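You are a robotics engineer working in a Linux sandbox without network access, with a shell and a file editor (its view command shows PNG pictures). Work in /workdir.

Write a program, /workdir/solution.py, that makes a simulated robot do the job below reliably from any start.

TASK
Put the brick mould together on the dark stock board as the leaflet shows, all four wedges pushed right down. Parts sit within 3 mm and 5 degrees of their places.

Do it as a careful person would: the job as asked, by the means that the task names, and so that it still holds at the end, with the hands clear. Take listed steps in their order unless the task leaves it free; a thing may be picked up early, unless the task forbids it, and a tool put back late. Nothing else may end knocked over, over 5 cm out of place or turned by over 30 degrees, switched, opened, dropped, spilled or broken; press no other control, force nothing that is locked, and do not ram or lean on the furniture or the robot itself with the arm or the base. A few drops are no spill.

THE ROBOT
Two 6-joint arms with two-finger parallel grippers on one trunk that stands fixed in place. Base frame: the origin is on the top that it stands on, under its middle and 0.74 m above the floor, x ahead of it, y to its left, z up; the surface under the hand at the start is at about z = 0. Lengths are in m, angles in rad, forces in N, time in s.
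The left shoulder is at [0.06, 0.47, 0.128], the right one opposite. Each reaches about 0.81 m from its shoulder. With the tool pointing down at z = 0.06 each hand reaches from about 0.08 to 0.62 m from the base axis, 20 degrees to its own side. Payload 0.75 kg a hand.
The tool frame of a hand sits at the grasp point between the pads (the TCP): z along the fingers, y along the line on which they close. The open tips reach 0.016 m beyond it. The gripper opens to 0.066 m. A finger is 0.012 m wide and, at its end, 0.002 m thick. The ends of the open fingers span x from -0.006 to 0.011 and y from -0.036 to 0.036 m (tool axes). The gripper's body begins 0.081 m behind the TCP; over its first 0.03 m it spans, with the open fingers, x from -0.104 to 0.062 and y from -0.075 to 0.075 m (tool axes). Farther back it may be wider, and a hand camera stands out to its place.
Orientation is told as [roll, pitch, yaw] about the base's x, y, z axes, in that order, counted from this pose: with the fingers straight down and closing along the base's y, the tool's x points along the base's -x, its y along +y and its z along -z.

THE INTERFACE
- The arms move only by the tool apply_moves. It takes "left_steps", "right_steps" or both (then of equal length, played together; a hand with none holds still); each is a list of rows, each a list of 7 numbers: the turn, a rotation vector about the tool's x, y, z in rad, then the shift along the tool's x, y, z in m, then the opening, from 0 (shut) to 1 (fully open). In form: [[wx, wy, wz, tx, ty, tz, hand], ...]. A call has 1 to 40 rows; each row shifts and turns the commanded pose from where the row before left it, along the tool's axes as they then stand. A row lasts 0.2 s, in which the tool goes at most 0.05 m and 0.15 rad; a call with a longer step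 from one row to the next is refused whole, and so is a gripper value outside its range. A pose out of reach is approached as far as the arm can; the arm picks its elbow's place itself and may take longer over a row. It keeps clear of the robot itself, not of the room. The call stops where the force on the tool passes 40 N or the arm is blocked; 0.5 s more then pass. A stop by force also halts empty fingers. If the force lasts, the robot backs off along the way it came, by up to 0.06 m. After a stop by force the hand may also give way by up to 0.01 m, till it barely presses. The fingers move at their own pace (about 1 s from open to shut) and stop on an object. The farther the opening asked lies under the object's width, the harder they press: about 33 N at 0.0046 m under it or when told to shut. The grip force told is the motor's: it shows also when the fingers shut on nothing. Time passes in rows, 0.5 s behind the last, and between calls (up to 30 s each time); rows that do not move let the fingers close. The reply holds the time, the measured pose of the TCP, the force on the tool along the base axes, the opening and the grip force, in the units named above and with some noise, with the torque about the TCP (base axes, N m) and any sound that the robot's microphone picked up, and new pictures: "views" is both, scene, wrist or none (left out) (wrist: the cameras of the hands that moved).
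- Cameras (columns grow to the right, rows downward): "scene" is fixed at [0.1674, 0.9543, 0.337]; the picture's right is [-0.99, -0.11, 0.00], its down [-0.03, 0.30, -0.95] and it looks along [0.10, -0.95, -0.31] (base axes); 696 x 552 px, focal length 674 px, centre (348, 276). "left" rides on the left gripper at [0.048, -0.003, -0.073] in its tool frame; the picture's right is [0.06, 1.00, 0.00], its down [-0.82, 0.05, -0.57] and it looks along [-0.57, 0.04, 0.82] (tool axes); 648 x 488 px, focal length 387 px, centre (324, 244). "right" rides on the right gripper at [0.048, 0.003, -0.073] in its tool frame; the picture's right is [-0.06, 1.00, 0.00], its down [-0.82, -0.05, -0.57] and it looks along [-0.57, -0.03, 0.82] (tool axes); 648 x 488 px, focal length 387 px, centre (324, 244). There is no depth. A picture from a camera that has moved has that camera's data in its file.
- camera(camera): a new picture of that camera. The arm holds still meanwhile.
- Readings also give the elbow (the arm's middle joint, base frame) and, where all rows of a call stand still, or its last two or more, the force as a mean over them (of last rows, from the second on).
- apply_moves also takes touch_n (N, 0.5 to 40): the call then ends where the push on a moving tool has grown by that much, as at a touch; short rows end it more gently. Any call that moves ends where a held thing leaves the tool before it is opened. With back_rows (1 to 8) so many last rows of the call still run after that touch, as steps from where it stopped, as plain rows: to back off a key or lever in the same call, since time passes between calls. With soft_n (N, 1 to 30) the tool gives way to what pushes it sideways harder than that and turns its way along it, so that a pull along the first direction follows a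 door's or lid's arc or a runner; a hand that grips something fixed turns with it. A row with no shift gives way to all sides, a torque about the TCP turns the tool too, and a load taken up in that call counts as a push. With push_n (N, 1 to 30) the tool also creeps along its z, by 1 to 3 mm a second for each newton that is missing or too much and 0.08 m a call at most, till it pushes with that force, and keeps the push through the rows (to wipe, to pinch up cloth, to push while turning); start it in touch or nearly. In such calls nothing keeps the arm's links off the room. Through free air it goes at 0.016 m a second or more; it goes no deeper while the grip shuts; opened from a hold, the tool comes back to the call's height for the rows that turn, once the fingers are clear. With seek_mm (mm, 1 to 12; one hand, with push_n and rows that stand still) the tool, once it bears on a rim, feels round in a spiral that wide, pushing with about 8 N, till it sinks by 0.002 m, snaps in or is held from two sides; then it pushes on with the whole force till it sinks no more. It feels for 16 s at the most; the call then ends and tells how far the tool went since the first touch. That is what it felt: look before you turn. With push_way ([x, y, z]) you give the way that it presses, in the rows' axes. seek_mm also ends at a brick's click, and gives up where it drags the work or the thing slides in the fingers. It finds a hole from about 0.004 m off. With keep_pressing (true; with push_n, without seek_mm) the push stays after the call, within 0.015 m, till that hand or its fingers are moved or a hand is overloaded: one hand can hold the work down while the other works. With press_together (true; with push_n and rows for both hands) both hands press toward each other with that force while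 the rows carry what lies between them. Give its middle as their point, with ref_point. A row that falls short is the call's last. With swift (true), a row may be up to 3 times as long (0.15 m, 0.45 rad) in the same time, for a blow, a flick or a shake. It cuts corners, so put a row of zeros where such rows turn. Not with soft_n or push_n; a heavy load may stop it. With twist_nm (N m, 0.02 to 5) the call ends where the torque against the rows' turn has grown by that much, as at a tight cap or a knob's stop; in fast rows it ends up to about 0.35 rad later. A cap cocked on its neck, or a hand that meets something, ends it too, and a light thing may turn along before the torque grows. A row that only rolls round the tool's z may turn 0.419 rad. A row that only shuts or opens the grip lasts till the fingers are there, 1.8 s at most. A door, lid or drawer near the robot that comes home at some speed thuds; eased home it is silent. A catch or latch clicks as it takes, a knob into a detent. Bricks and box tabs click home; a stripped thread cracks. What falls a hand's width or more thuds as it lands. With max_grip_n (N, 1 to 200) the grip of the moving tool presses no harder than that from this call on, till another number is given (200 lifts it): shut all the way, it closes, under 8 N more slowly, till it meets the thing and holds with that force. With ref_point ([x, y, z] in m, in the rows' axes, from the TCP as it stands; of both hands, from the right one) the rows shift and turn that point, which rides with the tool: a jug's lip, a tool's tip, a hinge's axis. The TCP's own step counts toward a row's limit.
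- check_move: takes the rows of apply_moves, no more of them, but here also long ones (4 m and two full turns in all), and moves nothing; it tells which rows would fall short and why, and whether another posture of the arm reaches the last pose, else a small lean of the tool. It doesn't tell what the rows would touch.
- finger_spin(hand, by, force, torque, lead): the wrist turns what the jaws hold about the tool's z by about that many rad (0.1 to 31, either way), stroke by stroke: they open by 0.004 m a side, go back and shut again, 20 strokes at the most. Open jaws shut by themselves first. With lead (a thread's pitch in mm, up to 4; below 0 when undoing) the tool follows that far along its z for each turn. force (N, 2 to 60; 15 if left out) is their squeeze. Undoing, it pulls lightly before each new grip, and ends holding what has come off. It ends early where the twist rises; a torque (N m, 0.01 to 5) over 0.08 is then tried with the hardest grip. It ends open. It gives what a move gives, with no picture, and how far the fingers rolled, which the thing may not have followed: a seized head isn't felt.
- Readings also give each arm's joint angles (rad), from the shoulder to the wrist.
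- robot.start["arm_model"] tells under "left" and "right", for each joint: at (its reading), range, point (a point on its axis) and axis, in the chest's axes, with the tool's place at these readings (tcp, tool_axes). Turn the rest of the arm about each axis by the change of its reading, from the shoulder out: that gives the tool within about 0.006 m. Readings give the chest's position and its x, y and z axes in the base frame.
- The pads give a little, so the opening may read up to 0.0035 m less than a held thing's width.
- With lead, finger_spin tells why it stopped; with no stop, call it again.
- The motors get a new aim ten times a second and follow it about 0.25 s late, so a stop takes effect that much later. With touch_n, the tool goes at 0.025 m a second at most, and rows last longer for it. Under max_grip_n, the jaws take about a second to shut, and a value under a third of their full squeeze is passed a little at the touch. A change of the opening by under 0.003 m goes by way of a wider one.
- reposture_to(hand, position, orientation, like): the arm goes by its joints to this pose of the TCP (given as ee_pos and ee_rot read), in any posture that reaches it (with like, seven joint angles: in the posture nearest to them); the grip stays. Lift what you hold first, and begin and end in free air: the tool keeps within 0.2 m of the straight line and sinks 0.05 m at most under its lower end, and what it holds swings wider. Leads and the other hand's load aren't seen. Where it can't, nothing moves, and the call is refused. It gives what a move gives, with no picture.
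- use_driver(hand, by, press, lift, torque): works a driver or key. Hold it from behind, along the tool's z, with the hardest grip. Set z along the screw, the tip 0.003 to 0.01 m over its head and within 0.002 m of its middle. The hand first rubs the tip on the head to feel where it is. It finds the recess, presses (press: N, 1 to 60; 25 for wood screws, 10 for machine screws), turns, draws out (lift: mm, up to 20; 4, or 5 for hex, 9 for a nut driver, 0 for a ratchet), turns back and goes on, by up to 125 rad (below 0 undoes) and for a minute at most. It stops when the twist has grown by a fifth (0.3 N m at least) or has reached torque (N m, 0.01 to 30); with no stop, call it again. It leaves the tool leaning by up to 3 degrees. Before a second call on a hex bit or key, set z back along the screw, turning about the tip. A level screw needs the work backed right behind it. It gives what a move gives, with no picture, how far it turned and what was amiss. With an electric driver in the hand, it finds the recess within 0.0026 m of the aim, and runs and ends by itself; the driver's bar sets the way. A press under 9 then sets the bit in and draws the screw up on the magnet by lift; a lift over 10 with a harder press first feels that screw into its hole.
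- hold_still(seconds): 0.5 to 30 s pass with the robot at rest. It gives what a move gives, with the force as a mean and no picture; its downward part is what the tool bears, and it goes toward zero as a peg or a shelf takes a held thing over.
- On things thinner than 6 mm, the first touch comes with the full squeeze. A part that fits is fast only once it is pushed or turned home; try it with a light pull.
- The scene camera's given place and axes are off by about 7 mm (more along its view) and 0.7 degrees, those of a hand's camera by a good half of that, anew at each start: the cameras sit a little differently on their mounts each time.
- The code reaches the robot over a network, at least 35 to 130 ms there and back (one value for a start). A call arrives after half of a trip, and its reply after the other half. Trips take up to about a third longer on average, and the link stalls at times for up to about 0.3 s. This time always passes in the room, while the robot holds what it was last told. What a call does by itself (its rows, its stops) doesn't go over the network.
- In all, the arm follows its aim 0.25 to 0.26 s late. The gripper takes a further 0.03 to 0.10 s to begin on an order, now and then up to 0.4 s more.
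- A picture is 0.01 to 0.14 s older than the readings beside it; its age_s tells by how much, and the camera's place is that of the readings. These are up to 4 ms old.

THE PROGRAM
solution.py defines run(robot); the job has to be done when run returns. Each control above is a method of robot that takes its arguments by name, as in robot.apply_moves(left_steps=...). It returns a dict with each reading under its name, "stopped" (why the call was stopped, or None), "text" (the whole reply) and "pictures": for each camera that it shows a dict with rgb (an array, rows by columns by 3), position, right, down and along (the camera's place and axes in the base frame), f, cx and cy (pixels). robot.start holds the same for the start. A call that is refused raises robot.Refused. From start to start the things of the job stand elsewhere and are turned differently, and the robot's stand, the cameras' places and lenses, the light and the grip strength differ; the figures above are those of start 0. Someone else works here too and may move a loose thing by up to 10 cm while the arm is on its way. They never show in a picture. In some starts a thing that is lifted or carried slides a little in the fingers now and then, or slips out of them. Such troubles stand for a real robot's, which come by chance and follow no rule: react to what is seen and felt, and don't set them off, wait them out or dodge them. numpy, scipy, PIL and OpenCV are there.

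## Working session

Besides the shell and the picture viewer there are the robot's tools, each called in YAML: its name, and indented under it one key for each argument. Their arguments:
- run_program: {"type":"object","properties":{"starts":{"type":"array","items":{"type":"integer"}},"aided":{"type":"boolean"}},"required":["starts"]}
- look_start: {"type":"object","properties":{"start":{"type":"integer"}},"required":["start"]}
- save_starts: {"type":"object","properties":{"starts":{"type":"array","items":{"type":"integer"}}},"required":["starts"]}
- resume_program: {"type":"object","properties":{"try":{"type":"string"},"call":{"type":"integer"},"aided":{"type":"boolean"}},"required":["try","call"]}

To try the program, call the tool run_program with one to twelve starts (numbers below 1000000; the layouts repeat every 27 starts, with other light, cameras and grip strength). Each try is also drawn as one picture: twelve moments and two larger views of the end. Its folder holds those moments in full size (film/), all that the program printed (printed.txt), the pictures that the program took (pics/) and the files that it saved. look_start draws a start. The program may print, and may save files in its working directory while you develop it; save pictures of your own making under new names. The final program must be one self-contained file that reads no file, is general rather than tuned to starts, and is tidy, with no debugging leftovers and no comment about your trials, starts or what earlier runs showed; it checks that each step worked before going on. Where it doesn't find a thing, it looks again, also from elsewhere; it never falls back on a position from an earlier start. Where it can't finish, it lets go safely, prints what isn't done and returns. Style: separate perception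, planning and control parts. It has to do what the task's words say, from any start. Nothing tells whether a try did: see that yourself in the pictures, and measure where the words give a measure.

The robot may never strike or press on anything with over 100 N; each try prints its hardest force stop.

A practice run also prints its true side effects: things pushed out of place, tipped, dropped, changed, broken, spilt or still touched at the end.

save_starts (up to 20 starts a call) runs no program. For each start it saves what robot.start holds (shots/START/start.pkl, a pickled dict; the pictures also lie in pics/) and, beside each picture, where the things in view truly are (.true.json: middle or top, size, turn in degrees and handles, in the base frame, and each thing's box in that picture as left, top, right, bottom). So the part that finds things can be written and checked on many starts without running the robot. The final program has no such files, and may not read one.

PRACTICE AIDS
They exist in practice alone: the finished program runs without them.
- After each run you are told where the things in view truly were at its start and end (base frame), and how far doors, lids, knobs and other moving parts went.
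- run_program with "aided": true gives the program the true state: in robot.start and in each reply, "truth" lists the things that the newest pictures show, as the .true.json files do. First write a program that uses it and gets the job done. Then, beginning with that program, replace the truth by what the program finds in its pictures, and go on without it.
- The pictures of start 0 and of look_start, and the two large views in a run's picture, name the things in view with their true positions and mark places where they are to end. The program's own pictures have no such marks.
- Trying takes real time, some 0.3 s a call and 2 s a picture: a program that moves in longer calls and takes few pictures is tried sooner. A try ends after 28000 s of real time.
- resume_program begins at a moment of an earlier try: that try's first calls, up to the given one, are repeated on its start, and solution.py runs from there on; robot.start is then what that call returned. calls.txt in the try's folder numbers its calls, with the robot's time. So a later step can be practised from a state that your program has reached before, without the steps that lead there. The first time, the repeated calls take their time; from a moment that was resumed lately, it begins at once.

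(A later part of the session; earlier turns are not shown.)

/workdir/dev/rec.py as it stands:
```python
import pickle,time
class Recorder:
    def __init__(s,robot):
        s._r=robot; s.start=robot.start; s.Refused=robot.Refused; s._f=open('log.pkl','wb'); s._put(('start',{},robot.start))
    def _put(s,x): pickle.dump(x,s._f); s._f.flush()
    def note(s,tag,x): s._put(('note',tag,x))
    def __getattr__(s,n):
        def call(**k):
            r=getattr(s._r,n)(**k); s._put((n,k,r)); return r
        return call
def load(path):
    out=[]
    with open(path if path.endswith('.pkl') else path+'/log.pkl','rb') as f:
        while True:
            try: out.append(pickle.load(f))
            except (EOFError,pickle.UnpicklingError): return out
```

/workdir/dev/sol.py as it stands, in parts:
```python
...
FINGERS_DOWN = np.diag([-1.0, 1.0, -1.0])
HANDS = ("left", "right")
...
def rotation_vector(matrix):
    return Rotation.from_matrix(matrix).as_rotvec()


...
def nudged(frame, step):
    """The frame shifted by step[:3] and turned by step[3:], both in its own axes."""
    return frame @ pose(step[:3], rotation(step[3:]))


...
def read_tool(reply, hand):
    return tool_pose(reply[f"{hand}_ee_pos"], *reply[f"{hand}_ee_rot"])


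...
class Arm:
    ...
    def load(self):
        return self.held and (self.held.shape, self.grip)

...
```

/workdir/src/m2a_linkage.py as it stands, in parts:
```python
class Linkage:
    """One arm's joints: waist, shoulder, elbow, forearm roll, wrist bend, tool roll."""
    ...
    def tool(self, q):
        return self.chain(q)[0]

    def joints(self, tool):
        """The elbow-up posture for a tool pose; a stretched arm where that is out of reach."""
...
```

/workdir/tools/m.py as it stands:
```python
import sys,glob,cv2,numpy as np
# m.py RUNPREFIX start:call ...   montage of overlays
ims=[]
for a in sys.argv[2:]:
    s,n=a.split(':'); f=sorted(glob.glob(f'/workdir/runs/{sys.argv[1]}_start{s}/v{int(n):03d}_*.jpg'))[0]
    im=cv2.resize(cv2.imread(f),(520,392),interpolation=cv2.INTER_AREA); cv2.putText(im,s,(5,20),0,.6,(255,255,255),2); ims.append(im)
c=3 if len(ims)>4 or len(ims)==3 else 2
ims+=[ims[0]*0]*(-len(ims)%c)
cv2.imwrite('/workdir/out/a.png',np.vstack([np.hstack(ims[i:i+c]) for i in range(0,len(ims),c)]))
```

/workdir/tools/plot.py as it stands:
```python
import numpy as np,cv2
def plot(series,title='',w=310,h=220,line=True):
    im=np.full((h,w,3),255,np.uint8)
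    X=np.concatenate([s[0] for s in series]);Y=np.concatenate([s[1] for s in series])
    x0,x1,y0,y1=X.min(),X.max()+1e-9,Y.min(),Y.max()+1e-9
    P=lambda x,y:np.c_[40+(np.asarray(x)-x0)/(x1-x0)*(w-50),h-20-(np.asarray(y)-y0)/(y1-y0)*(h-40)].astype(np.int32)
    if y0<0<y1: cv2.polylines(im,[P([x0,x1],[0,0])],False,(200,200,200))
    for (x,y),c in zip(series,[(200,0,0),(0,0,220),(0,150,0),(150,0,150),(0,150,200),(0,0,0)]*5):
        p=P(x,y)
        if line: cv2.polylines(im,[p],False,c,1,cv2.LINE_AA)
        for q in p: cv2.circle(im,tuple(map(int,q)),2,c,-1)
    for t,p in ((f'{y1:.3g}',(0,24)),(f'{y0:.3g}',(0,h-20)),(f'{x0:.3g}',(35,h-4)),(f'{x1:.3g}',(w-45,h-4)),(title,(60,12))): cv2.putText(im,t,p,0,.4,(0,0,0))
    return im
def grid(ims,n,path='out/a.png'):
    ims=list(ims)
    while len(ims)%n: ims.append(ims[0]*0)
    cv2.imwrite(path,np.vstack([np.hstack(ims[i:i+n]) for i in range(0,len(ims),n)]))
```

View /workdir/out/a.png

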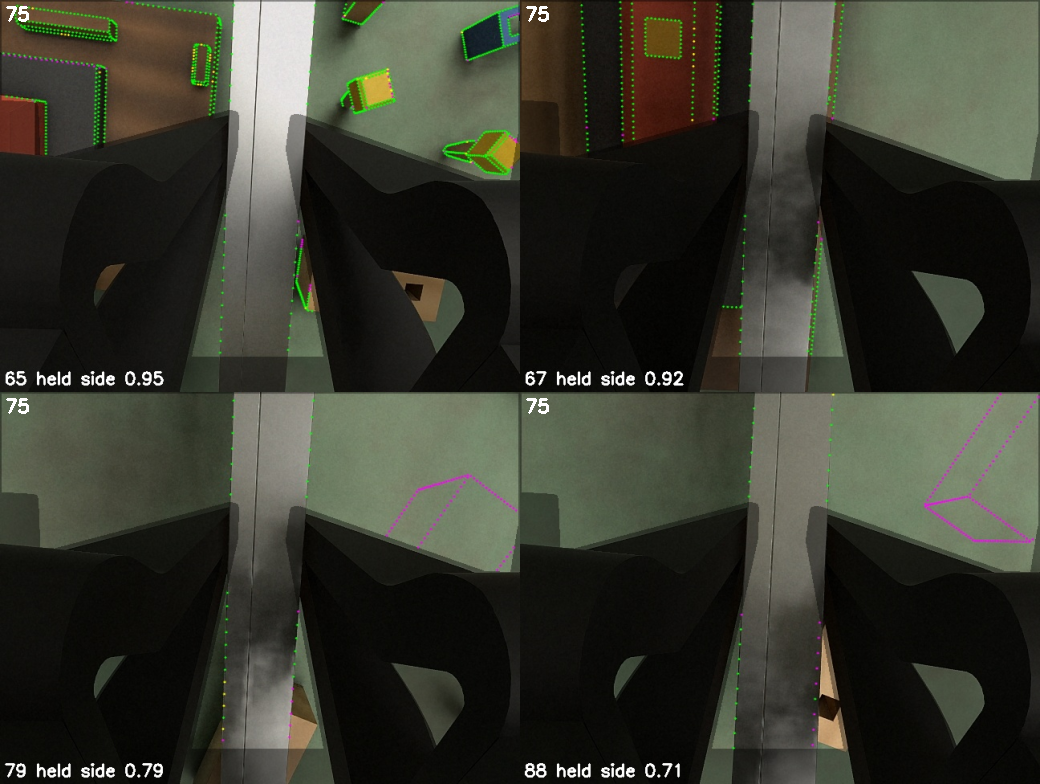

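```bash
cd /workdir && cat src/m2a_linkage.py src/m2b_hand.py; cat > tools/fric.py <<'EOF'
from off import *
import glob
def jac(link,q):
    T=link.tool(q); J=[]
    for k in range(6):
        d=np.zeros(6); d[k]=1e-5; U=link.tool(q+d)
        J.append(np.r_[(U[:3,3]-T[:3,3]),rotation_vector(U[:3,:3]@T[:3,:3].T)]/1e-5)
    return np.array(J).T
if __name__=='__main__':
  for d in sorted(glob.glob('/workdir/runs/020_*')+glob.glob('/workdir/runs/019_*')):
    L=[x for x in load(d) if x[0]!='note']; st=L[0][2]
    for h in HANDS:
        link=Linkage(st['arm_model'][h],np.array(st['chest position'])); T=[];F=[]
        for n,k,r in L[1:]:
            if h+'_steps' in k and r[h+'_ee_pos'][2]>.13:
                q=link.joints(read_tool(r,h)); T.append(jac(link,q).T@np.r_[r[h+'_ft_force'],r[h+'_moment']]); F.append(np.linalg.norm(r[h+'_ft_force']))
        T=np.array(T); print(d[-11:],h,len(T),np.percentile(T,3,axis=0).round(2),np.percentile(T,97,axis=0).round(2),round(max(F),1))
EOF
cd tools; python3 fric.py
```

```text
class Linkage:
    """One arm's joints: waist, shoulder, elbow, forearm roll, wrist bend, tool roll."""

    LOW = np.array([-2.9, -1.5, 0.22, -1.6, 0.3, -3.0])
    HIGH = np.array([2.9, 1.36, 2.6, 1.6, 2.17, 3.0])

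    def __init__(self, model, chest):
        points = np.array(model["point"]) + chest
        self.shoulder = points[1]
        self.upper = np.linalg.norm(points[3] - points[1])
        self.fore = np.linalg.norm(points[5] - points[3])
        self.hand = np.linalg.norm(np.array(model["tcp"]) + chest - points[5])

    def chain(self, q):
        """The tool's pose, the elbow's place and the wrist's place."""
        arm = rotation((0, 0, q[0])) @ rotation((0, q[1], 0))
        elbow = self.shoulder + arm[:, 2] * self.upper
        arm = arm @ rotation((0, q[2], 0))
        wrist = elbow + arm[:, 2] * self.fore
        axes = arm @ rotation((0, 0, q[3])) @ rotation((0, q[4], 0)) @ rotation((0, 0, q[5]))
        return pose(wrist + axes[:, 2] * self.hand, axes), elbow, wrist

    def tool(self, q):
        return self.chain(q)[0]

    def joints(self, tool):
        """The elbow-up posture for a tool pose; a stretched arm where that is out of reach."""
        span = tool[:3, 3] - tool[:3, 2] * self.hand - self.shoulder
        cosine = (span @ span - self.upper ** 2 - self.fore ** 2) / (2 * self.upper * self.fore)
        elbow = np.arccos(np.clip(cosine, -1, 1))
        waist = np.arctan2(span[1], span[0])
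        shoulder = (np.arctan2(np.hypot(span[0], span[1]), span[2])
                    - np.arctan2(self.fore * np.sin(elbow), self.upper + self.fore * np.cos(elbow)))
        rest = rotation((0, -shoulder - elbow, 0)) @ rotation((0, 0, -waist)) @ tool[:3, :3]
        return np.array([waist, shoulder, elbow, np.arctan2(rest[1, 2], rest[0, 2]),
                         np.arccos(np.clip(rest[2, 2], -1, 1)), np.arctan2(rest[2, 1], -rest[2, 0])])

    def slack(self, q):
        """How far the posture is from the nearest joint limit; below zero it is beyond one."""
        outwards = self.upper * np.sin(q[1]) + self.fore * np.sin(q[1] + q[2])
        return min((q - self.LOW).min(), (self.HIGH - q).min(), 5 * (outwards - 0.11))

    def bones(self, q):
        """Points along the upper arm and the forearm."""
        _, elbow, wrist = self.chain(q)
        return np.vstack([np.linspace(self.shoulder, elbow, 7)[2:], np.linspace(elbow, wrist, 7)[1:]])


FULL_GAP = 66 * MM
PAD = np.array([2.9, 0, 12.5]) * MM

# One finger in the tool's axes, in millimetres, with y counted outwards from its pad.
FINGER_TIP = [(-2.0, 0, 16.4), (7.74, 0.12, 16.7), (7.6, 1.73, 17.4)]
FINGER_OUTLINE = [(FINGER_TIP[0], (-22.55, 5.76, -40), np.linspace(0.04, 0.98, 30)),
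                  (FINGER_TIP[1], FINGER_TIP[0], np.linspace(0.15, 0.85, 8)),
                  ((14.24, 15.55, -15), FINGER_TIP[2], np.linspace(0.25, 0.96, 20)),
                  (FINGER_TIP[2], FINGER_TIP[1], np.array([0.4, 0.6]))]
FINGER_HULLS = [[*FINGER_TIP, (18.3, 24.1, -35), (-33.5, 8.8, -70), (0, 45, -60)],
                [(21.5, 5, -39.5), (21.5, 26, -38.5), (15, 38, -41), (-33.5, 8.8, -70), (0, 45, -60)]]
FINGER_CARRIAGE = [(28, 19, -38.5), (28, 80, -38.5), (-33, 19, -70), (-33, 80, -70)]
BODY_HULLS = [loft((-81, (-104, 62), 75), (-111, (-130, 65), 75), (-200, (-130, 65), 75)),
              box((30, 75), 25, (-100, -60))]


def on_fingers(corners, gap):
    """Points of one finger, in the tool's axes on each of the two."""
    points = np.array(corners) * MM + (0, gap / 2, 0)
    return [points, points * (1, -1, 1)]


def finger_hulls(gap):
    return [points for corners in FINGER_HULLS for points in on_fingers(corners, gap)]


@functools.cache
def hand_shape(gap_mm):
    return Shape([(corners, VAGUE) for corners in
                  [points / MM for points in finger_hulls(gap_mm * MM)] + BODY_HULLS])
019_start27 left 93 [-0.71 -1.39 -2.4  -0.35 -2.01 -0.04] [0.51 3.4  3.56 0.32 2.69 0.04] 15.2
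019_start27 right 85 [-0.53 -1.2  -2.72 -0.25 -2.02 -0.05] [0.43 2.17 3.21 0.22 2.38 0.04] 15.0
019_start29 left 92 [-0.67 -1.04 -1.94 -0.26 -1.64 -0.04] [0.44 3.51 4.43 0.3  2.86 0.06] 18.4
019_start29 right 123 [-0.51 -1.22 -2.32 -0.23 -1.77 -0.05] [0.52 2.99 3.73 0.28 2.62 0.04] 17.4
019_start35 left 106 [-0.89 -1.03 -2.04 -0.27 -1.47 -0.05] [0.76 3.43 3.86 0.32 2.89 0.06] 17.2
019_start35 right 88 [-0.63 -1.69 -3.09 -0.39 -2.34 -0.05] [0.5  3.11 3.89 0.29 2.91 0.04] 16.4
019_start37 left 98 [-0.46 -1.31 -2.69 -0.28 -2.03 -0.05] [0.49 3.25 4.48 0.27 2.92 0.05] 17.9
019_start37 right 86 [-0.56 -1.6  -2.96 -0.23 -2.53 -0.07] [0.7  2.47 3.83 0.31 2.68 0.05] 16.0
019_start41 left 86 [-0.44 -1.12 -2.7  -0.26 -1.83 -0.04] [0.71 2.56 3.21 0.3  2.35 0.05] 15.5
019_start41 right 87 [-0.37 -1.08 -2.43 -0.28 -1.85 -0.05] [0.5  2.65 3.28 0.25 2.48 0.05] 16.1
019_start43 left 121 [-0.99 -1.07 -3.46 -0.38 -2.98 -0.05] [0.62 3.19 4.55 0.29 3.26 0.05] 18.6
019_start43 right 142 [-0.4  -1.15 -2.59 -0.25 -1.86 -0.05] [1.3  3.33 3.3  0.27 3.04 0.05] 18.5
019_start47 left 89 [-0.42 -0.96 -2.8  -0.26 -1.91 -0.05] [0.43 2.56 4.1  0.23 2.8  0.05] 17.0
019_start47 right 101 [-0.61 -1.53 -3.39 -0.52 -2.72 -0.05] [1.04 2.81 3.87 0.36 2.94 0.04] 17.0
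019_start48 left 98 [-1.21 -1.41 -3.45 -0.29 -3.21 -0.04] [1.11 2.59 3.95 0.33 3.09 0.05] 19.5
019_start48 right 94 [-0.49 -1.08 -2.7  -0.3  -1.79 -0.05] [0.52 2.45 4.   0.25 2.65 0.05] 17.4
020_start42 left 75 [-0.48 -1.53 -2.88 -0.25 -2.23 -0.05] [0.52 3.3  3.91 0.26 2.7  0.05] 19.1
020_start42 right 77 [-0.69 -1.34 -3.36 -0.27 -2.56 -0.04] [0.52 2.78 4.03 0.29 2.77 0.06] 18.3
020_start43 left 70 [-1.09 -1.51 -3.26 -0.46 -3.31 -0.04] [0.85 3.4  4.59 0.59 2.81 0.05] 18.5
020_start43 right 102 [-0.35 -1.34 -2.67 -0.19 -1.82 -0.04] [0.59 3.11 3.3  0.24 2.59 0.04] 17.5
020_start44 left 75 [-0.47 -1.48 -3.22 -0.25 -2.34 -0.05] [0.42 3.03 4.38 0.23 2.62 0.05] 15.8
020_start44 right 77 [-0.43 -1.36 -2.66 -0.25 -1.9  -0.05] [0.54 3.09 3.61 0.29 2.2  0.05] 17.9
020_start46 left 123 [-0.61 -0.11 -2.14 -0.29 -1.69 -0.05] [0.34 2.23 3.2  0.24 2.58 0.06] 16.8
020_start46 right 112 [-0.31 -0.55 -2.58 -0.27 -1.88 -0.05] [0.38 1.8  3.45 0.25 2.76 0.05] 17.3
020_start53 left 70 [-0.44 -1.71 -3.22 -0.36 -2.14 -0.05] [0.66 3.72 4.73 0.31 2.74 0.05] 17.6
020_start53 right 72 [-0.43 -1.38 -2.77 -0.33 -1.7  -0.05] [0.44 3.14 4.06 0.28 2.04 0.05] 16.4
020_start56 left 197 [-0.57 -1.36 -2.43 -0.24 -1.79 -0.05] [0.49 2.57 3.15 0.25 1.91 0.04] 17.9
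020_start56 right 98 [-0.72 -1.22 -2.51 -0.26 -1.63 -0.05] [0.41 3.16 3.71 0.25 2.85 0.05] 17.8
020_start64 left 78 [-0.59 -1.43 -2.76 -0.3  -2.04 -0.05] [0.37 2.85 3.87 0.22 2.67 0.05] 18.4
020_start64 right 73 [-0.82 -1.25 -3.43 -0.25 -2.76 -0.04] [0.6  2.92 4.26 0.29 2.69 0.05] 17.1
020_start75 left 118 [-0.9  -1.29 -2.77 -0.37 -2.92 -0.05] [0.59 4.06 4.46 0.43 3.26 0.06] 18.6
020_start75 right 81 [-0.53 -0.97 -2.55 -0.28 -1.84 -0.05] [0.54 2.62 3.62 0.24 2.53 0.04] 16.6
```

```bash
cd /workdir && cat tools/replay.py; python3 - <<'EOF'
import sys; sys.path.insert(0,'dev'); sys.path.insert(0,'tools')
from off import *
L=[x for x in load('runs/020_start75') if x[0]!='note']
st=L[0][2]; link=Linkage(st['arm_model']['left'],np.array(st['chest position']))
aim=read_tool(st,'left')
for i,(n,k,r) in enumerate(L[1:79],1):
    if 'left_steps' in k:
        for j,row in enumerate(k['left_steps']):
            aim=nudged(aim,np.r_[row[3:6],row[:3]])
            if i in (68,69,70,72) and j<9 or i==66 and j>22 or i==78 and j%2==0: print(i,j,aim[:3,3],Rotation.from_matrix(aim[:3,:3]@FINGERS_DOWN).as_euler('xyz'),link.joints(aim))
        if r['stopped']: aim=read_tool(r,'left')
        if i in (66,68,69,70,72,78): print('   ->',np.round(r['left_ee_pos'],3),np.round(r['left_ee_rot'],3),link.joints(read_tool(r,'left')))
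print(L[68][2]['text']); print(L[70][2]['text'])
EOF
```

```text
import sys,os; sys.path.insert(0,'/workdir/dev')
import sol,devhooks as DEV
from rec import load
DEV.LOUD=True; DEV.OUT='/workdir/out/replay'; os.makedirs(DEV.OUT,exist_ok=True); os.system('rm -f /workdir/out/replay/*')
sol.run(DEV.Replay(load(sys.argv[1])))
66 23 [ 0.312 -0.121  0.161] [-0.001  0.486  1.533] [-1.097  1.051  0.327 -0.237  1.338 -2.625]
66 24 [ 0.311 -0.129  0.155] [0.    0.489 1.566] [-1.109  1.083  0.288 -0.22   1.334 -2.67 ]
66 25 [ 0.311 -0.131  0.153] [0.001 0.49  1.577] [-1.112  1.093  0.275 -0.214  1.332 -2.685]
   -> [ 0.311 -0.129  0.152] [0.003 0.478 1.576] [-1.111  1.1    0.261 -0.211  1.351 -2.685]
68 0 [ 0.308 -0.129  0.168] [-0.018  0.521  1.564] [-1.114  1.029  0.357 -0.217  1.281 -2.671]
68 1 [ 0.309 -0.129  0.158] [-0.02   0.522  1.562] [-1.114  1.014  0.418 -0.22   1.233 -2.659]
68 2 [ 0.309 -0.13   0.148] [-0.023  0.525  1.559] [-1.115  1.005  0.468 -0.223  1.191 -2.647]
   -> [ 0.312 -0.128  0.106] [0.019 0.445 1.583] [-1.109  1.099  0.407 -0.217  1.245 -2.659]
69 0 [ 0.311 -0.13   0.123] [0.011 0.459 1.578] [-1.112  1.1    0.352 -0.213  1.281 -2.669]
69 1 [ 0.311 -0.13   0.131] [0.011 0.459 1.577] [-1.112  1.109  0.307 -0.212  1.317 -2.676]
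69 2 [ 0.311 -0.129  0.14 ] [0.011 0.459 1.576] [-1.112  1.123  0.253 -0.21   1.357 -2.683]
   -> [ 0.311 -0.129  0.138] [0.009 0.457 1.578] [-1.112  1.122  0.259 -0.207  1.352 -2.685]
70 0 [ 0.313 -0.125  0.173] [-0.013  0.499  1.575] [-1.107  1.056  0.281 -0.208  1.349 -2.686]
70 1 [ 0.313 -0.119  0.182] [-0.013  0.499  1.58 ] [-1.103  1.019  0.32  -0.207  1.347 -2.687]
70 2 [ 0.312 -0.108  0.196] [-0.013  0.499  1.589] [-1.097  0.96   0.384 -0.206  1.342 -2.689]
70 3 [ 0.311 -0.096  0.21 ] [-0.012  0.498  1.599] [-1.09   0.893  0.456 -0.205  1.337 -2.691]
70 4 [ 0.309 -0.083  0.224] [-0.012  0.498  1.609] [-1.084  0.828  0.525 -0.204  1.333 -2.693]
70 5 [ 0.306 -0.069  0.237] [-0.012  0.497  1.618] [-1.077  0.762  0.596 -0.202  1.328 -2.695]
70 6 [ 0.303 -0.054  0.249] [-0.011  0.496  1.628] [-1.071  0.696  0.668 -0.201  1.323 -2.698]
70 7 [ 0.299 -0.039  0.259] [-0.011  0.495  1.638] [-1.064  0.63   0.739 -0.2    1.318 -2.699]
70 8 [ 0.307 -0.024  0.266] [-0.012  0.496  1.664] [-1.039  0.59   0.781 -0.199  1.315 -2.7  ]
   -> [ 0.313 -0.12   0.105] [0.038 0.391 1.595] [-1.104  1.133  0.33  -0.204  1.342 -2.679]
72 0 [ 0.316 -0.117  0.156] [0.011 0.443 1.584] [-1.096  1.089  0.257 -0.205  1.402 -2.684]
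72 1 [ 0.322 -0.111  0.163] [0.01  0.443 1.589] [-1.084  1.075  0.26  -0.207  1.414 -2.679]
72 2 [ 0.331 -0.102  0.175] [0.009 0.444 1.598] [-1.063  1.05   0.268 -0.21   1.431 -2.671]
72 3 [ 0.34  -0.091  0.187] [0.008 0.445 1.607] [-1.041  1.025  0.273 -0.214  1.452 -2.663]
72 4 [ 0.349 -0.079  0.2  ] [0.007 0.446 1.616] [-1.018  0.998  0.282 -0.218  1.472 -2.654]
72 5 [ 0.357 -0.067  0.212] [0.005 0.447 1.625] [-0.995  0.971  0.29  -0.222  1.491 -2.645]
72 6 [ 0.372 -0.056  0.216] [0.    0.454 1.646] [-0.963  0.949  0.319 -0.226  1.478 -2.633]
72 7 [ 0.386 -0.044  0.22 ] [-0.002  0.457  1.667] [-0.931  0.926  0.349 -0.23   1.47  -2.621]
72 8 [ 0.399 -0.031  0.224] [-0.004  0.46   1.687] [-0.899  0.902  0.38  -0.234  1.462 -2.609]
   -> [ 0.343 -0.088  0.111] [0.077 0.332 1.621] [-1.03   1.136  0.294 -0.224  1.455 -2.641]
78 0 [ 0.362 -0.056  0.164] [0.095 0.326 1.672] [-0.972  1.064  0.251 -0.238  1.582 -2.66 ]
78 2 [ 0.382 -0.04   0.174] [0.089 0.334 1.7  ] [-0.929  1.044  0.256 -0.24   1.589 -2.649]
78 4 [ 0.411 -0.019  0.182] [0.073 0.358 1.742] [-0.868  0.999  0.318 -0.243  1.55  -2.626]
78 6 [0.439 0.006 0.185] [0.059 0.378 1.786] [-0.805  0.938  0.425 -0.247  1.485 -2.595]
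78 8 [0.464 0.034 0.186] [0.046 0.398 1.83 ] [-0.74   0.881  0.53  -0.254  1.419 -2.561]
78 10 [0.486 0.064 0.186] [0.031 0.418 1.873] [-0.675  0.825  0.637 -0.262  1.352 -2.527]
78 12 [0.506 0.096 0.185] [0.017 0.438 1.916] [-0.609  0.77   0.739 -0.273  1.287 -2.49 ]
78 14 [0.522 0.13  0.184] [0.002 0.457 1.96 ] [-0.542  0.718  0.839 -0.286  1.224 -2.453]
78 16 [0.536 0.165 0.18 ] [-0.013  0.477  2.002] [-0.473  0.666  0.942 -0.304  1.157 -2.409]
78 18 [0.546 0.201 0.175] [-0.029  0.496  2.046] [-0.405  0.616  1.047 -0.323  1.089 -2.364]
78 20 [0.551 0.232 0.16 ] [-0.041  0.512  2.08 ] [-0.344  0.581  1.155 -0.351  1.008 -2.306]
78 22 [0.553 0.244 0.155] [-0.046  0.517  2.093] [-0.323  0.569  1.195 -0.362  0.978 -2.285]
   -> [0.554 0.236 0.131] [0.002 0.503 2.107] [-0.328  0.623  1.186 -0.39   0.975 -2.272]
t: 190.3
left_ee_pos: [0.3119, -0.1279, 0.1062]
left_ee_rot: [0.019, 0.445, 1.583]
left_ft_force: [-7.7, 14.9, -7.0]
left_moment: [-0.14, -0.08, 0.06]
left_finger_gap: 0.0175
left_grip_force: 32.6
left_joint angles: [1.108, 0.901, 0.0, 0.606, 0.22, 1.243, 2.656]
left_elbow: [0.1811, 0.2258, 0.2671]
right_ee_pos: [0.2652, -0.4689, 0.3194]
right_ee_rot: [0.009, -0.007, -0.002]
right_ft_force: [-0.9, 0.1, -2.3]
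right_moment: [-0.01, -0.15, -0.03]
right_finger_gap: 0.0325
right_grip_force: 0.2
right_joint angles: [-0.003, -0.463, 0.0, 1.707, 0.009, 1.89, 0.002]
right_elbow: [-0.0209, -0.4701, 0.4232]
left joints allow a turn about the tool's z of: [5.585, -0.349]
chest position: [0.0, 0.0001, 0.128]
chest axes: [[1.0, 0.0, 0.0], [0.0, 1.0, 0.0], [0.0, 0.0, 1.0]]
stops so far: 1, the hardest at 40 N
stopped in row 3 (left hand): the force on the tool passed its limit at 40 N (the readings are from after the stop); the commanded pose is now the measured one
t: 195.3
left_ee_pos: [0.3132, -0.1199, 0.1053]
left_ee_rot: [0.038, 0.391, 1.595]
left_ft_force: [-8.4, 16.6, -6.4]
left_moment: [-0.11, -0.03, 0.05]
left_finger_gap: 0.0175
left_grip_force: 33.0
left_joint angles: [1.103, 0.937, 0.0, 0.525, 0.206, 1.342, 2.677]
left_elbow: [0.1852, 0.2231, 0.257]
right_ee_pos: [0.265, -0.4689, 0.3198]
right_ee_rot: [0.009, -0.007, -0.002]
right_ft_force: [-0.8, -0.2, -1.6]
right_moment: [0.01, -0.1, -0.01]
right_finger_gap: 0.0325
right_grip_force: 0.1
right_joint angles: [-0.003, -0.463, 0.0, 1.705, 0.009, 1.89, 0.002]
right_elbow: [-0.02, -0.47, 0.423]
left joints allow a turn about the tool's z of: [5.585, -0.349]
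chest position: [0.0, 0.0001, 0.128]
chest axes: [[1.0, 0.0, 0.0], [0.0, 1.0, 0.0], [0.0, 0.0, 1.0]]
stops so far: 2, the hardest at 40 N
stopped in row 4 (left hand): the force on the tool passed its limit at 40 N (the readings are from after the stop); the commanded pose is now the measured one
```

```bash
cd /workdir && head -50 runs/020_start46/dev.txt | cut -c1-200 | grep -v "align\|sight\|held"; ls runs/020_start46/*.pkl | head; echo; grep -n "" runs/020_start56/dev.txt | sed -n 45,135p | cut -c1-170
```

```text
board [0.384 0.069] [np.float64(0.8), np.float64(0.71)]
   cand leaflet 0.59 [0.71 0.07 0.  ]
survey 29 call 8 cpu 24 {} leaflet [array([0.715, 0.069])] board [0.384 0.07 ]
   side(0.426,-0.152,0.041) side(0.409,0.290,0.041) end(0.157,-0.195,0.041) end(0.193,0.233,0.041) holder(0.465,0.395,0.024) holder(0.465,-0.256,0.024) yoke(0.270,-0.310,0.021) yoke(0.605,0.419,0.021)
frog left from [0.17  0.122 0.01 ] to ('frog', 0) lean 0 cost 0.9 t 29 call 8 cpu 26
   grasp miss [-0.8 -0.3 -0.9  4.6 -2.3  0.2]
   lower 4 at 4.6 miss 0.7 [ 1.9 -1.9  3.3]
   lower -4 at 0.7 miss 0.6 [-0.6  0.  10.6]
   placed #31 0.98 moved [ 0.1  0.3  1.5  3.4 -2.6  2. ] slop [ 0.3  0.  -1.   2.1  1.5 -2.3]
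side left from [0.409 0.29  0.041] to ('side', 1) lean 0 cost 1.1 t 101 call 31 cpu 28
   grasp miss [-1.  -0.7 -0.3  1.6 -3.5  1.1]
   lower 5 at 4.2 miss 0.8 [ 1.1 -1.2 -0.3]
   lower -4 at -0.5 miss 0.2 [ 1.4 -1.  14. ]
   placed #55 0.95 moved [ 1.1 -1.1  1.2 -8.9 -3.3 -0.8] slop [-0.5 -0.1  0.1  5.4 -0.4 -1.6]
Setback: no side is to be seen within reach
survey 220 call 64 cpu 72 {} leaflet [array([0.716, 0.069])] board [0.384 0.07 ]
   side(0.426,-0.153,0.041) end(0.157,-0.195,0.041) end(0.194,0.234,0.041) holder(0.465,0.395,0.024) holder(0.465,-0.256,0.024) yoke(0.270,-0.310,0.021) yoke(0.606,0.419,0.021) wedge(0.399,-0.373,0.03
Setback: no side is to be seen within reach
survey 280 call 72 cpu 113 {} leaflet [array([0.716, 0.069])] board [0.384 0.07 ]
   side(0.426,-0.152,0.041) end(0.157,-0.196,0.041) end(0.193,0.234,0.041) holder(0.465,0.395,0.024) holder(0.465,-0.255,0.024) yoke(0.270,-0.310,0.021) yoke(0.606,0.419,0.021) wedge(0.398,-0.372,0.03
Setback: no side is to be seen within reach
survey 338 call 80 cpu 156 {} leaflet [array([0.716, 0.069])] board [0.384 0.07 ]
   side(0.426,-0.153,0.041) end(0.157,-0.195,0.041) end(0.194,0.234,0.041) holder(0.465,0.395,0.024) holder(0.465,-0.255,0.024) yoke(0.270,-0.310,0.021) yoke(0.606,0.419,0.021) wedge(0.399,-0.372,0.03
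Setback: no side is to be seen within reach
survey 396 call 88 cpu 200 {} leaflet [array([0.716, 0.069])] board [0.384 0.07 ]
   side(0.426,-0.153,0.041) end(0.157,-0.195,0.041) end(0.193,0.234,0.041) holder(0.465,0.395,0.024) holder(0.465,-0.255,0.024) yoke(0.270,-0.310,0.021) yoke(0.606,0.419,0.021) wedge(0.399,-0.372,0.03
Setback: no side is to be seen within reach
survey 455 call 96 cpu 244 {} leaflet [array([0.716, 0.068])] board [0.384 0.07 ]
   side(0.426,-0.153,0.041) end(0.157,-0.195,0.041) end(0.194,0.234,0.041) holder(0.465,0.395,0.024) holder(0.465,-0.256,0.024) yoke(0.270,-0.310,0.021) yoke(0.606,0.419,0.021) wedge(0.399,-0.372,0.03
Setback: no side is to be seen within reach
   cand leaflet 0.38 [0.69 0.13 0.  ]
survey 513 call 104 cpu 289 {} leaflet [array([0.712, 0.071])] board [0.384 0.07 ]
   side(0.426,-0.153,0.041) end(0.157,-0.196,0.041) end(0.193,0.234,0.041) holder(0.465,0.395,0.024) holder(0.465,-0.256,0.024) yoke(0.271,-0.310,0.021) yoke(0.606,0.419,0.021) wedge(0.398,-0.373,0.03
runs/020_start46/ck000.pkl
runs/020_start46/ck008.pkl
runs/020_start46/ck020.pkl
runs/020_start46/ck031.pkl
runs/020_start46/ck043.pkl
runs/020_start46/ck055.pkl
runs/020_start46/ck064.pkl
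runs/020_start46/ck072.pkl
runs/020_start46/ck080.pkl
runs/020_start46/ck088.pkl

45:   lower 5 at 5.4 miss 2.1 [2.9 6.3 2.7]
46:   lower -4 at -0.3 miss 2.3 [3.6 5.9 9.4]
47:   placed #80 0.97 moved [ -3.   -0.8   2.1 -16.8   8.9   0.4] slop [ 1.5 -0.4 -0.9 -2.8 -1.5  2.2]
48:end left from [0.218 0.272 0.041] to ('end', 0) lean 0 cost 1.0 t 229 call 80 cpu 37
49:   sight #83 0.97 moved [ 1.1 -0.1  0.   0.  -0.   6.3] slop [ 0.4  0.8 -0.2  1.6  0.   1.6]
50:   sight #85 0.98 moved [ 0.   0.3 -0.   0.  -0.1 -0.5] slop [ 0.8  1.  -0.4  1.5  0.1  2.6]
51:   grasp miss [-0.4  0.7 -0.6 -1.4  0.6 -2.8]
52:   held #91 0.94 moved [ 0.3  0.3  0.6 13.3 -7.8  6.3] slop [ 0.4  0.5 -0.8  1.   1.7  1.5] grip [-0.7  0.1  0.2 12.8  9.5  5.3]
53:   held #93 0.89 moved [-0.  -0.9 -0.3 -1.9 17.6 -1.7] slop [-0.2 -0.3 -0.2  2.7  6.9  0.9] grip [  0.6  -0.    0.2  -0.3 -12.5  -2.1]
54:   held #95 0.93 moved [ 0.5  0.  -0.3  0.   0.  -0.1] slop [-0.4 -0.2 -0.   2.7  6.   1.6] grip [ 0.3 -0.  -0.1  0.1 -0.9  0.6]
55:   align 0 miss 1.6 dz -1.0
56:   align 1 miss 1.1 dz 1.2
57:   align 2 miss 1.1 dz 0.4
58:   align 3 miss 1.3 dz -0.0
59:   lower 75 at 77.5 miss 2.5 [ 5.6 -6.4  4.1]
60:   lower 50 at 52.2 miss 5.4 [ 3.7 -3.   4.6]
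61:   lower 25 at 31.6 miss 10.4 [ 8.9 -3.8  7.7]
62:   wiggled at 28.4 miss 9.6 [ 0.8  6.4 -0.6]
63:   lower -4 at 11.9 miss 12.7 [ 7.8 -1.  21.6]
64:   wiggled at 11.8 miss 11.2 [2.8 4.1 4.4]
65:   held #107 0.76 moved [ -5.5  -1.1   1.6 -22.1 252.2  -2.4] slop [-0.1 -0.1 -0.2  4.4  5.5  0.7] grip [  10.5   -0.2    2.3  -21.3 -252.7    0.3]
66:   align 0 miss 1.6 dz -0.4
67:   align 1 miss 2.0 dz 0.2
68:   align 2 miss 0.9 dz -0.7
69:   lower 75 at 75.8 miss 0.3 [ 0.2 -1.3  1.4]
70:   lower 50 at 54.7 miss 5.4 [ 3.  -2.4  5.2]
71:   lower 25 at 33.0 miss 10.3 [ 7.5 -2.6  7.7]
72:   wiggled at 30.0 miss 5.9 [-0.5  7.2 -0.1]
73:   lower -4 at 12.5 miss 9.9 [ 4.2 -1.3 20.3]
74:   wiggled at 11.7 miss 5.7 [-2.   7.4  2.1]
75:   held #118 0.90 moved [ -2.4   0.8   1.9  10.1 -48.   11.6] slop [-0.5  0.1 -0.4  4.3  4.8  0.6] grip [-5.1  0.1  2.7 12.8 47.2  8.9]
76:   align 0 miss 1.7 dz 0.9
77:   align 1 miss 0.9 dz -0.0
78:   lower 75 at 74.1 miss 0.8 [ 1.  -0.3  1.4]
79:   lower 50 at 50.0 miss 1.8 [ 0.8 -1.2  2.5]
80:   lower 25 at 25.3 miss 1.6 [ 0.6 -0.4  2.5]
81:   lower -4 at 11.7 miss 4.7 [-4.2  2.9 20.9]
82:   wiggled at 11.3 miss 4.1 [-0.6  4.5  5.8]
83:   held #127 0.87 moved [ -2.1   0.2   2.6   6.3 -19.5  -8.4] slop [-0.4  0.  -0.3  4.7  5.   0.7] grip [-2.4  0.1  3.2  5.1 19.6 -9.5]
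84:   align 0 miss 1.6 dz -4.2
85:   align 1 miss 1.8 dz 1.3
86:   align 2 miss 2.1 dz 0.6
87:   align 3 miss 2.7 dz -0.4
88:   lower 75 at 74.8 miss 1.5 [ 1.  -2.1  1.1]
89:   lower 50 at 51.9 miss 1.8 [ 0.5 -1.4  2.5]
90:   lower 25 at 25.2 miss 2.1 [0.7 0.  1.8]
91:   lower -4 at 13.6 miss 5.2 [-4.7  3.7 21.4]
92:   wiggled at 11.7 miss 2.5 [-5.  10.6  2.9]
93:Setback: the end will not go in
94:   held #139 0.96 moved [ -2.8   0.5   3.7   6.9 -12.7   2.6] slop [-0.5  0.1 -0.4  4.3  3.4  0.7] grip [-2.8 -0.1  4.2  6.9 11.   1.1]
95:   align 0 miss 1.9 dz -0.9
96:   align 1 miss 0.9 dz 0.2
97:   sight #147 0.98 moved [ 0.1 -0.7  0.  -0.   0.   0.5] slop [ 0.  -0.  -0.1  4.3 -0.1  1. ]
98:end left from [0.191 0.24  0.041] to ('end', 0) lean 10 cost 1.0 t 429 call 147 cpu 42
99:   sight #149 0.97 moved [ 0.4  0.4  0.   0.  -0.  -3. ] slop [ 0.2 -0.4  0.1  2.1  4.5  0.8]
100:   sight #151 0.94 moved [-0.3 -0.   0.  -0.   0.   2.8] slop [ 0.2 -0.5  0.1  2.4  5.1  0.9]
101:   grasp miss [-0.4  0.4 -0.3 -2.5 -1.4 -2.9]
102:   held #157 0.95 moved [-2.1 -0.1 -0.5  1.9 20.   3.1] slop [-0.3 -0.3 -0.6  3.2  7.5  1.3] grip [ 0.4  0.  -1.1 -1.7 22.5  3. ]
103:   held #159 0.87 moved [  0.9  -0.3  -1.    2.  -50.5  -3.6] slop [-0.3  0.1  0.4  2.9  7.4  1.3] grip [  2.6   0.    0.6  -1.7 -50.6  -4.1]
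104:   held #161 0.92 moved [ 0.6  0.4  0.2  2.6 -3.3 -1.1] slop [-0.  -0.   0.4  2.9  7.2  2. ] grip [-0.1  0.   0.3 -2.4 -3.5 -0.7]
105:   align 0 miss 0.4 dz 2.4
106:   lower 75 at 74.6 miss 2.6 [ 1.3 -1.5  3.1]
107:   lower 50 at 47.1 miss 2.2 [ 2.3 -1.6  3.2]
108:   lower 25 at 27.9 miss 1.1 [ 0.2 -1.9 11.4]
109:   lower -4 at 15.4 miss 9.9 [ 3.5  0.3 22.8]
110:   wiggled at 15.6 miss 7.3 [-0.5  6.4  3.6]
111:   held #169 0.89 moved [ -8.6  -0.3   5.   -9.2 144.8 -13.7] slop [ 0.3 -0.   0.4  2.7  7.3  1.8] grip [ -0.4   0.1   3.8  10.6 145.1 -11.7]
112:   align 0 miss 3.1 dz -0.4
113:   align 1 miss 0.4 dz -1.1
114:   lower 75 at 74.0 miss 0.6 [ 0.5 -0.4  1.6]
115:   lower 50 at 49.9 miss 0.7 [ 1.  -1.3  2. ]
116:   lower 25 at 26.5 miss 0.3 [-0.6 -2.   3.5]
117:   lower -4 at 10.1 miss 3.5 [-5.9  2.4 20.3]
118:   wiggled at 9.4 miss 1.9 [-4.9  8.1  5.4]
119:   held #178 0.90 moved [-2.3  0.4  2.8 11.1 32.3 12.1] slop [0.  0.1 0.6 2.3 6.3 1.8] grip [ -0.7  -0.1   2.8 -14.8  31.1   8.3]
120:   align 0 miss 0.7 dz 1.7
121:   lower 75 at 72.0 miss 0.8 [ 0.3 -0.1  1.8]
122:   lower 50 at 47.9 miss 1.8 [ 0.5 -0.9  1.4]
123:   lower 25 at 23.4 miss 0.4 [-0.7 -1.5  3.6]
124:   lower -4 at 9.5 miss 4.3 [-7.1  4.  21.1]
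125:   wiggled at 8.4 miss 2.0 [-5.8  9.4  4.5]
126:   held #186 0.81 moved [-2.2 -0.1  4.1 -4.4 41.6 -0.3] slop [0.2 0.  0.5 2.  6.6 1.8] grip [-1.1  0.   3.7  3.8 41.8  1.5]
127:   align 0 miss 0.8 dz 0.1
128:   align 1 miss 0.6 dz 1.6
129:   lower 75 at 74.0 miss 0.3 [ 0.  -0.6  2.5]
130:   lower 50 at 48.8 miss 1.9 [ 0.4 -0.4  1.9]
131:   lower 25 at 26.5 miss 3.5 [ 1.3 -3.3 12.8]
132:   lower -4 at 9.2 miss 5.7 [-4.3  0.5 20.9]
133:   wiggled at 8.7 miss 4.3 [-6.3  8.4  7.5]
134:Setback: the end will not go in
135:   held #196 0.94 moved [-3.1 -0.8  3.8 -5.4 59.3 -9.8] slop [0.5 0.6 0.2 0.3 5.1 1.6] grip [-0.9 -0.   2.9  6.5 57.8 -7.2]
```

```bash
cd /workdir && grep -n "" runs/020_start56/dev.txt | sed -n '1,47p;135,215p' | cut -c1-150 | grep -v "align\|sight"; python3 tools/m.py 020 56:54 56:80 56:95 56:107 56:127 56:161
```

```text
1:board [ 0.333 -0.023] [np.float64(0.86), np.float64(0.74)]
2:   cand leaflet 0.56 [ 0.65 -0.1   0.  ]
3:   cand side 0.39 [ 0.36  -0.265  0.   ]
4:   cand end 0.44 [ 0.245 -0.34   0.   ]
5:   cand wedge 0.52 [ 0.35 -0.37  0.  ]
6:survey 30 call 8 cpu 24 {} leaflet [array([ 0.655, -0.066])] board [ 0.332 -0.028]
7:   side(0.309,0.204,0.041) side(0.357,-0.259,0.041) end(0.219,0.271,0.041) end(0.244,-0.333,0.041) holder(0.352,0.318,0.024) holder(0.412,-0.353,0.0
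8:frog right from [ 0.107 -0.023  0.01 ] to ('frog', 0) lean 25 cost 3.4 t 30 call 8 cpu 27
11:   grasp miss [ 1.2  0.5 -0.2 -5.3  3.1 -5.8]
12:   held #18 0.91 moved [-0.7 -0.7  1.8 -3.   5.8  0.6] slop [ 0.5 -0.5 -2.8 -4.6  5.2  3. ] grip [ 0.6 -0.  -0.3 -0.2  8.7 -0.4]
13:   held #20 0.96 moved [ 1.   0.7 -0.6  1.4 -2.7  1.3] slop [ 1.5 -1.2 -2.5 -3.1  5.9  1. ] grip [-0.2 -0.   0.2  0.8 -2.1 -0.1]
14:   held #22 0.96 moved [ 0.6 -0.5  0.   4.3  0.8 -1.7] slop [ 2.  -0.7 -2.7 -0.8  4.7  1.6] grip [-0.   0.   0.1 -2.2 -0.4  0.8]
18:   lower 4 at 4.4 miss 0.2 [0.8 1.2 1.9]
19:   lower -4 at 0.6 miss 0.9 [-1.7 -2.3 10.7]
20:   placed #31 0.97 moved [-0.   0.5  1.   5.6 -4.  -1.9] slop [ 1.5  0.  -2.1  3.  -0.2  0.6]
21:side left from [0.311 0.208 0.041] to ('side', 1) lean 10 cost 1.2 t 105 call 31 cpu 30
24:   grasp miss [ 0.3 -0.9  0.6 -1.7 -1.3 -4.6]
25:   held #42 0.97 moved [ 0.1 -0.4 -1.  -2.7  0.   6.7] slop [ 0.8  0.1  0.1  5.2 -4.6  1.5] grip [ 0.7 -0.1 -0.4 -3.9 -4.8  5.6]
26:   held #44 0.90 moved [-1.5 -0.5  1.6  1.1  4.2  0.7] slop [-0.1 -0.5 -0.7  2.5  0.8  1.1] grip [-1.7  0.   0.9 -1.5  1.2  0.1]
27:   held #46 0.93 moved [-0.5  0.2  0.1  0.1 -0.7 -0.2] slop [-0.1 -0.3 -0.6  1.8  0.6  1. ] grip [-0.5 -0.   0.2 -0.6  0.5 -0.3]
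32:   lower 5 at 5.9 miss 1.5 [-0.1 -1.8 -0.9]
33:   lower -4 at 0.3 miss 2.0 [ 1.7 -2.4 11.6]
34:   placed #56 0.94 moved [-0.7  0.2  1.5 -8.6  4.7 -1. ] slop [ 0.  -0.4 -0.3  0.7 -0.3  0.8]
35:side right from [ 0.358 -0.259  0.041] to ('side', 0) lean 10 cost 1.2 t 172 call 56 cpu 33
38:   grasp miss [-0.8 -0.   0.8  5.  -0.3  0.9]
39:   held #67 0.91 moved [  0.5  -0.1  -0.9  -0.1 -11.8  -0.7] slop [ 0.7 -1.7 -0.5 -1.8 -3.3  2.3] grip [-0.2 -0.  -1.  -0.9 13.4 -1.5]
40:   held #69 0.87 moved [-1.2  1.1 -4.2 -5.  11.   0.9] slop [ 1.1 -0.3 -0.5  1.6 -0.9  2.2] grip [-0.6 -0.1 -4.1 -1.3 -8.7  1.7]
41:   held #71 0.88 moved [ 0.8 -0.2  0.8 -0.4 -1.1  0.1] slop [ 1.2 -0.5 -1.3  1.8 -1.2  1.8] grip [ 0.9 -0.  -0.  -0.1  0.8 -0.3]
45:   lower 5 at 5.4 miss 2.1 [2.9 6.3 2.7]
46:   lower -4 at -0.3 miss 2.3 [3.6 5.9 9.4]
47:   placed #80 0.97 moved [ -3.   -0.8   2.1 -16.8   8.9   0.4] slop [ 1.5 -0.4 -0.9 -2.8 -1.5  2.2]
135:   held #196 0.94 moved [-3.1 -0.8  3.8 -5.4 59.3 -9.8] slop [0.5 0.6 0.2 0.3 5.1 1.6] grip [-0.9 -0.   2.9  6.5 57.8 -7.2]
140:end left from [0.19  0.238 0.041] to ('end', 0) lean 10 cost 1.0 t 589 call 205 cpu 47
143:   grasp miss [ 0.2  0.4 -0.8 -2.  -0.6  1.8]
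144:   held #215 0.96 moved [-0.8 -0.1 -0.1  4.7 -4.  -0.2] slop [ 0.1 -0.6 -0.1  4.1 -1.4  2.2] grip [-1.3  0.   0.2  6.6  3.6 -0.9]
145:   held #217 0.75 moved [ 0.6  0.5 -0.2 -1.5 14.1  1.1] slop [-0.1 -0.  -0.1  4.9  0.6  2.4] grip [  1.2  -0.   -0.4  -0.6 -12.    1.7]
146:   held #219 0.74 moved [-0.3  0.3 -0.  -0.2  2.3  1.1] slop [ 0.1  0.3 -0.1  4.7  1.5  1.7] grip [ 0.1 -0.  -0.  -0.2 -1.4  0.4]
151:   lower 75 at 73.4 miss 0.8 [ 1.2 -0.6 -0.9]
152:   lower 50 at 50.3 miss 1.1 [ 1.1 -0.3  1.5]
153:   lower 25 at 29.0 miss 1.6 [ 0.4 -0.3 12.6]
154:   lower -4 at 18.9 miss 7.0 [-2.4  1.2 23.8]
155:   wiggled at 18.8 miss 3.6 [-3.9  8.7  5.3]
156:   held #230 0.87 moved [-2.   0.1  7.9  0.3 15.1 -7.2] slop [-0.   0.3 -0.3  5.2  1.5  1.5] grip [  0.2  -0.    7.7  -0.5 -15.2  -7.3]
159:   lower 75 at 75.1 miss 0.3 [ 0.4 -0.5  2.3]
160:   lower 50 at 49.5 miss 1.3 [ 0.3 -0.2  2.3]
161:   lower 25 at 26.0 miss 1.0 [-2.  -1.5  3.9]
162:   lower -4 at 11.4 miss 3.9 [-3.6  2.  21.3]
163:   wiggled at 11.0 miss 2.6 [-3.2  5.5  6.5]
164:   held #239 0.88 moved [-2.8 -0.   2.8  1.9 34.9  0.7] slop [ 0.2  0.2 -0.3  5.5  2.1  1. ] grip [ -0.2   0.    2.8   2.5 -34.3   0.1]
167:   lower 75 at 73.3 miss 1.0 [ 1.1 -1.3  1.9]
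168:   lower 50 at 48.9 miss 2.1 [-0.7 -0.8  2.8]
169:   lower 25 at 28.5 miss 1.4 [ 1.8 -3.1 10.3]
170:   lower -4 at 18.1 miss 7.0 [-1.8  3.8 22.7]
171:   wiggled at 18.1 miss 4.3 [-2.   6.2  3.5]
172:   held #248 0.89 moved [ 2.9 -0.3  7.6 -8.3 31.  -0.9] slop [ 0.   0.4 -0.5  4.8  2.7  1.3] grip [  5.9   0.2   6.3  -8.8 -30.4   1.5]
174:   lower 75 at 75.0 miss 2.1 [ 0.1 -1.5  2.3]
175:   lower 50 at 52.6 miss 2.9 [ 2.6 -0.5  3.5]
176:   lower 25 at 30.5 miss 7.6 [ 5.  -2.8  5.4]
177:   lower -4 at 20.6 miss 10.0 [-0.4  3.8 23.1]
178:   wiggled at 17.7 miss 8.9 [3.2 4.1 0.6]
179:Setback: the end will not go in
180:   held #257 0.54 moved [  1.5  -0.3   5.   -8.2 -36.    7.4] slop [ 0.2  0.3 -0.5  5.8  1.4  1.1] grip [ 1.5 -0.   4.7 -5.3 34.7  9.1]
184:end left from [0.43  0.273 0.041] to ('end', 0) lean 0 cost 0.9 t 760 call 265 cpu 52
187:   grasp miss [ 0.5  0.  -0.  -2.4 -3.1 -1.4]
188:   held #275 0.93 moved [-1.5 -0.5 -1.  -7.1 14.4  3.2] slop [ 0.5 -0.5 -0.4  3.1  0.4  1.6] grip [ 0.8  0.1 -1.   7.  13.8  2. ]
189:   held #277 0.90 moved [ -0.5  -0.4  -5.2   3.1 -35.2  -1.1] slop [-0.6 -0.   0.4  1.7  1.7  1. ] grip [  2.   -0.1  -4.3  -4.5 -33.9  -1.6]
190:   held #279 0.87 moved [-0.5  0.2 -0.3 -0.9 -1.2 -0.1] slop [-0.7 -0.2  0.4  2.2  1.9  1. ] grip [ 0.5  0.  -0.3  1.4 -1.  -0.1]
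193:   lower 75 at 73.0 miss 1.1 [ 0.6 -0.7  2.8]
194:   lower 50 at 46.7 miss 1.0 [ 0.8 -0.3  3.2]
195:   lower 25 at 22.0 miss 1.0 [ 0.6 -1.1  1.8]
196:   lower -4 at 6.6 miss 8.2 [ 5.9 -3.3 19.9]
197:   wiggled at 6.2 miss 7.9 [-0.3  7.5  3.8]
198:   held #288 0.93 moved [ -7.7   0.2   2.3   2.6 111.9   0.2] slop [-0.8 -0.2  0.3  2.   2.1  1.4] grip [  0.    0.    1.4  -2.6 112.1   0.1]
201:   lower 75 at 75.1 miss 0.8 [-0.3 -0.8  2.5]
202:   lower 50 at 51.2 miss 0.8 [ 1.2 -0.3  3.5]
203:   lower 25 at 25.9 miss 1.5 [-0.6 -0.6  1.6]
204:   lower -4 at 8.6 miss 6.8 [ 3.   0.3 16.7]
205:   wiggled at 8.4 miss 6.0 [-2.5  9.7  3.8]
206:   held #297 0.87 moved [-5.6  0.6  0.6  8.3 81.3 -1.5] slop [-0.9 -0.3  0.6  2.   1.6  1.4] grip [-0.1  0.   0.4 -8.  80.7 -2.4]
210:   lower 75 at 75.7 miss 1.1 [ 0.8 -1.2  2.7]
211:   lower 50 at 49.8 miss 1.8 [ 1.3 -1.4  1.9]
212:   lower 25 at 26.5 miss 0.7 [0.1 0.  3.1]
213:   lower -4 at -0.7 miss 0.8 [-1.3 -1.   5.6]
214:   placed #308 0.93 moved [-0.4 -0.1  1.  -0.3 11.  11.3] slop [-0.7 -0.4  0.5  2.4  1.5  0.6]
215:end right from [ 0.244 -0.334  0.041] to ('end', 1) lean 0 cost 1.0 t 877 call 308 cpu 56Traceback (most recent call last):
  File "/workdir/tools/m.py", line 5, in <module>
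    s,n=a.split(':'); f=sorted(glob.glob(f'/workdir/runs/{sys.argv[1]}_start{s}/v{int(n):03d}_*.jpg'))[0]
                        ~~~~~~~~~~~~~~~~~~~~~~~~~~~~~~~~~~~~~~~~~~~~~~~~~~~~~~~~~~~~~~~~~~~~~~~~~~~~~~^^^
IndexError: list index out of range
```

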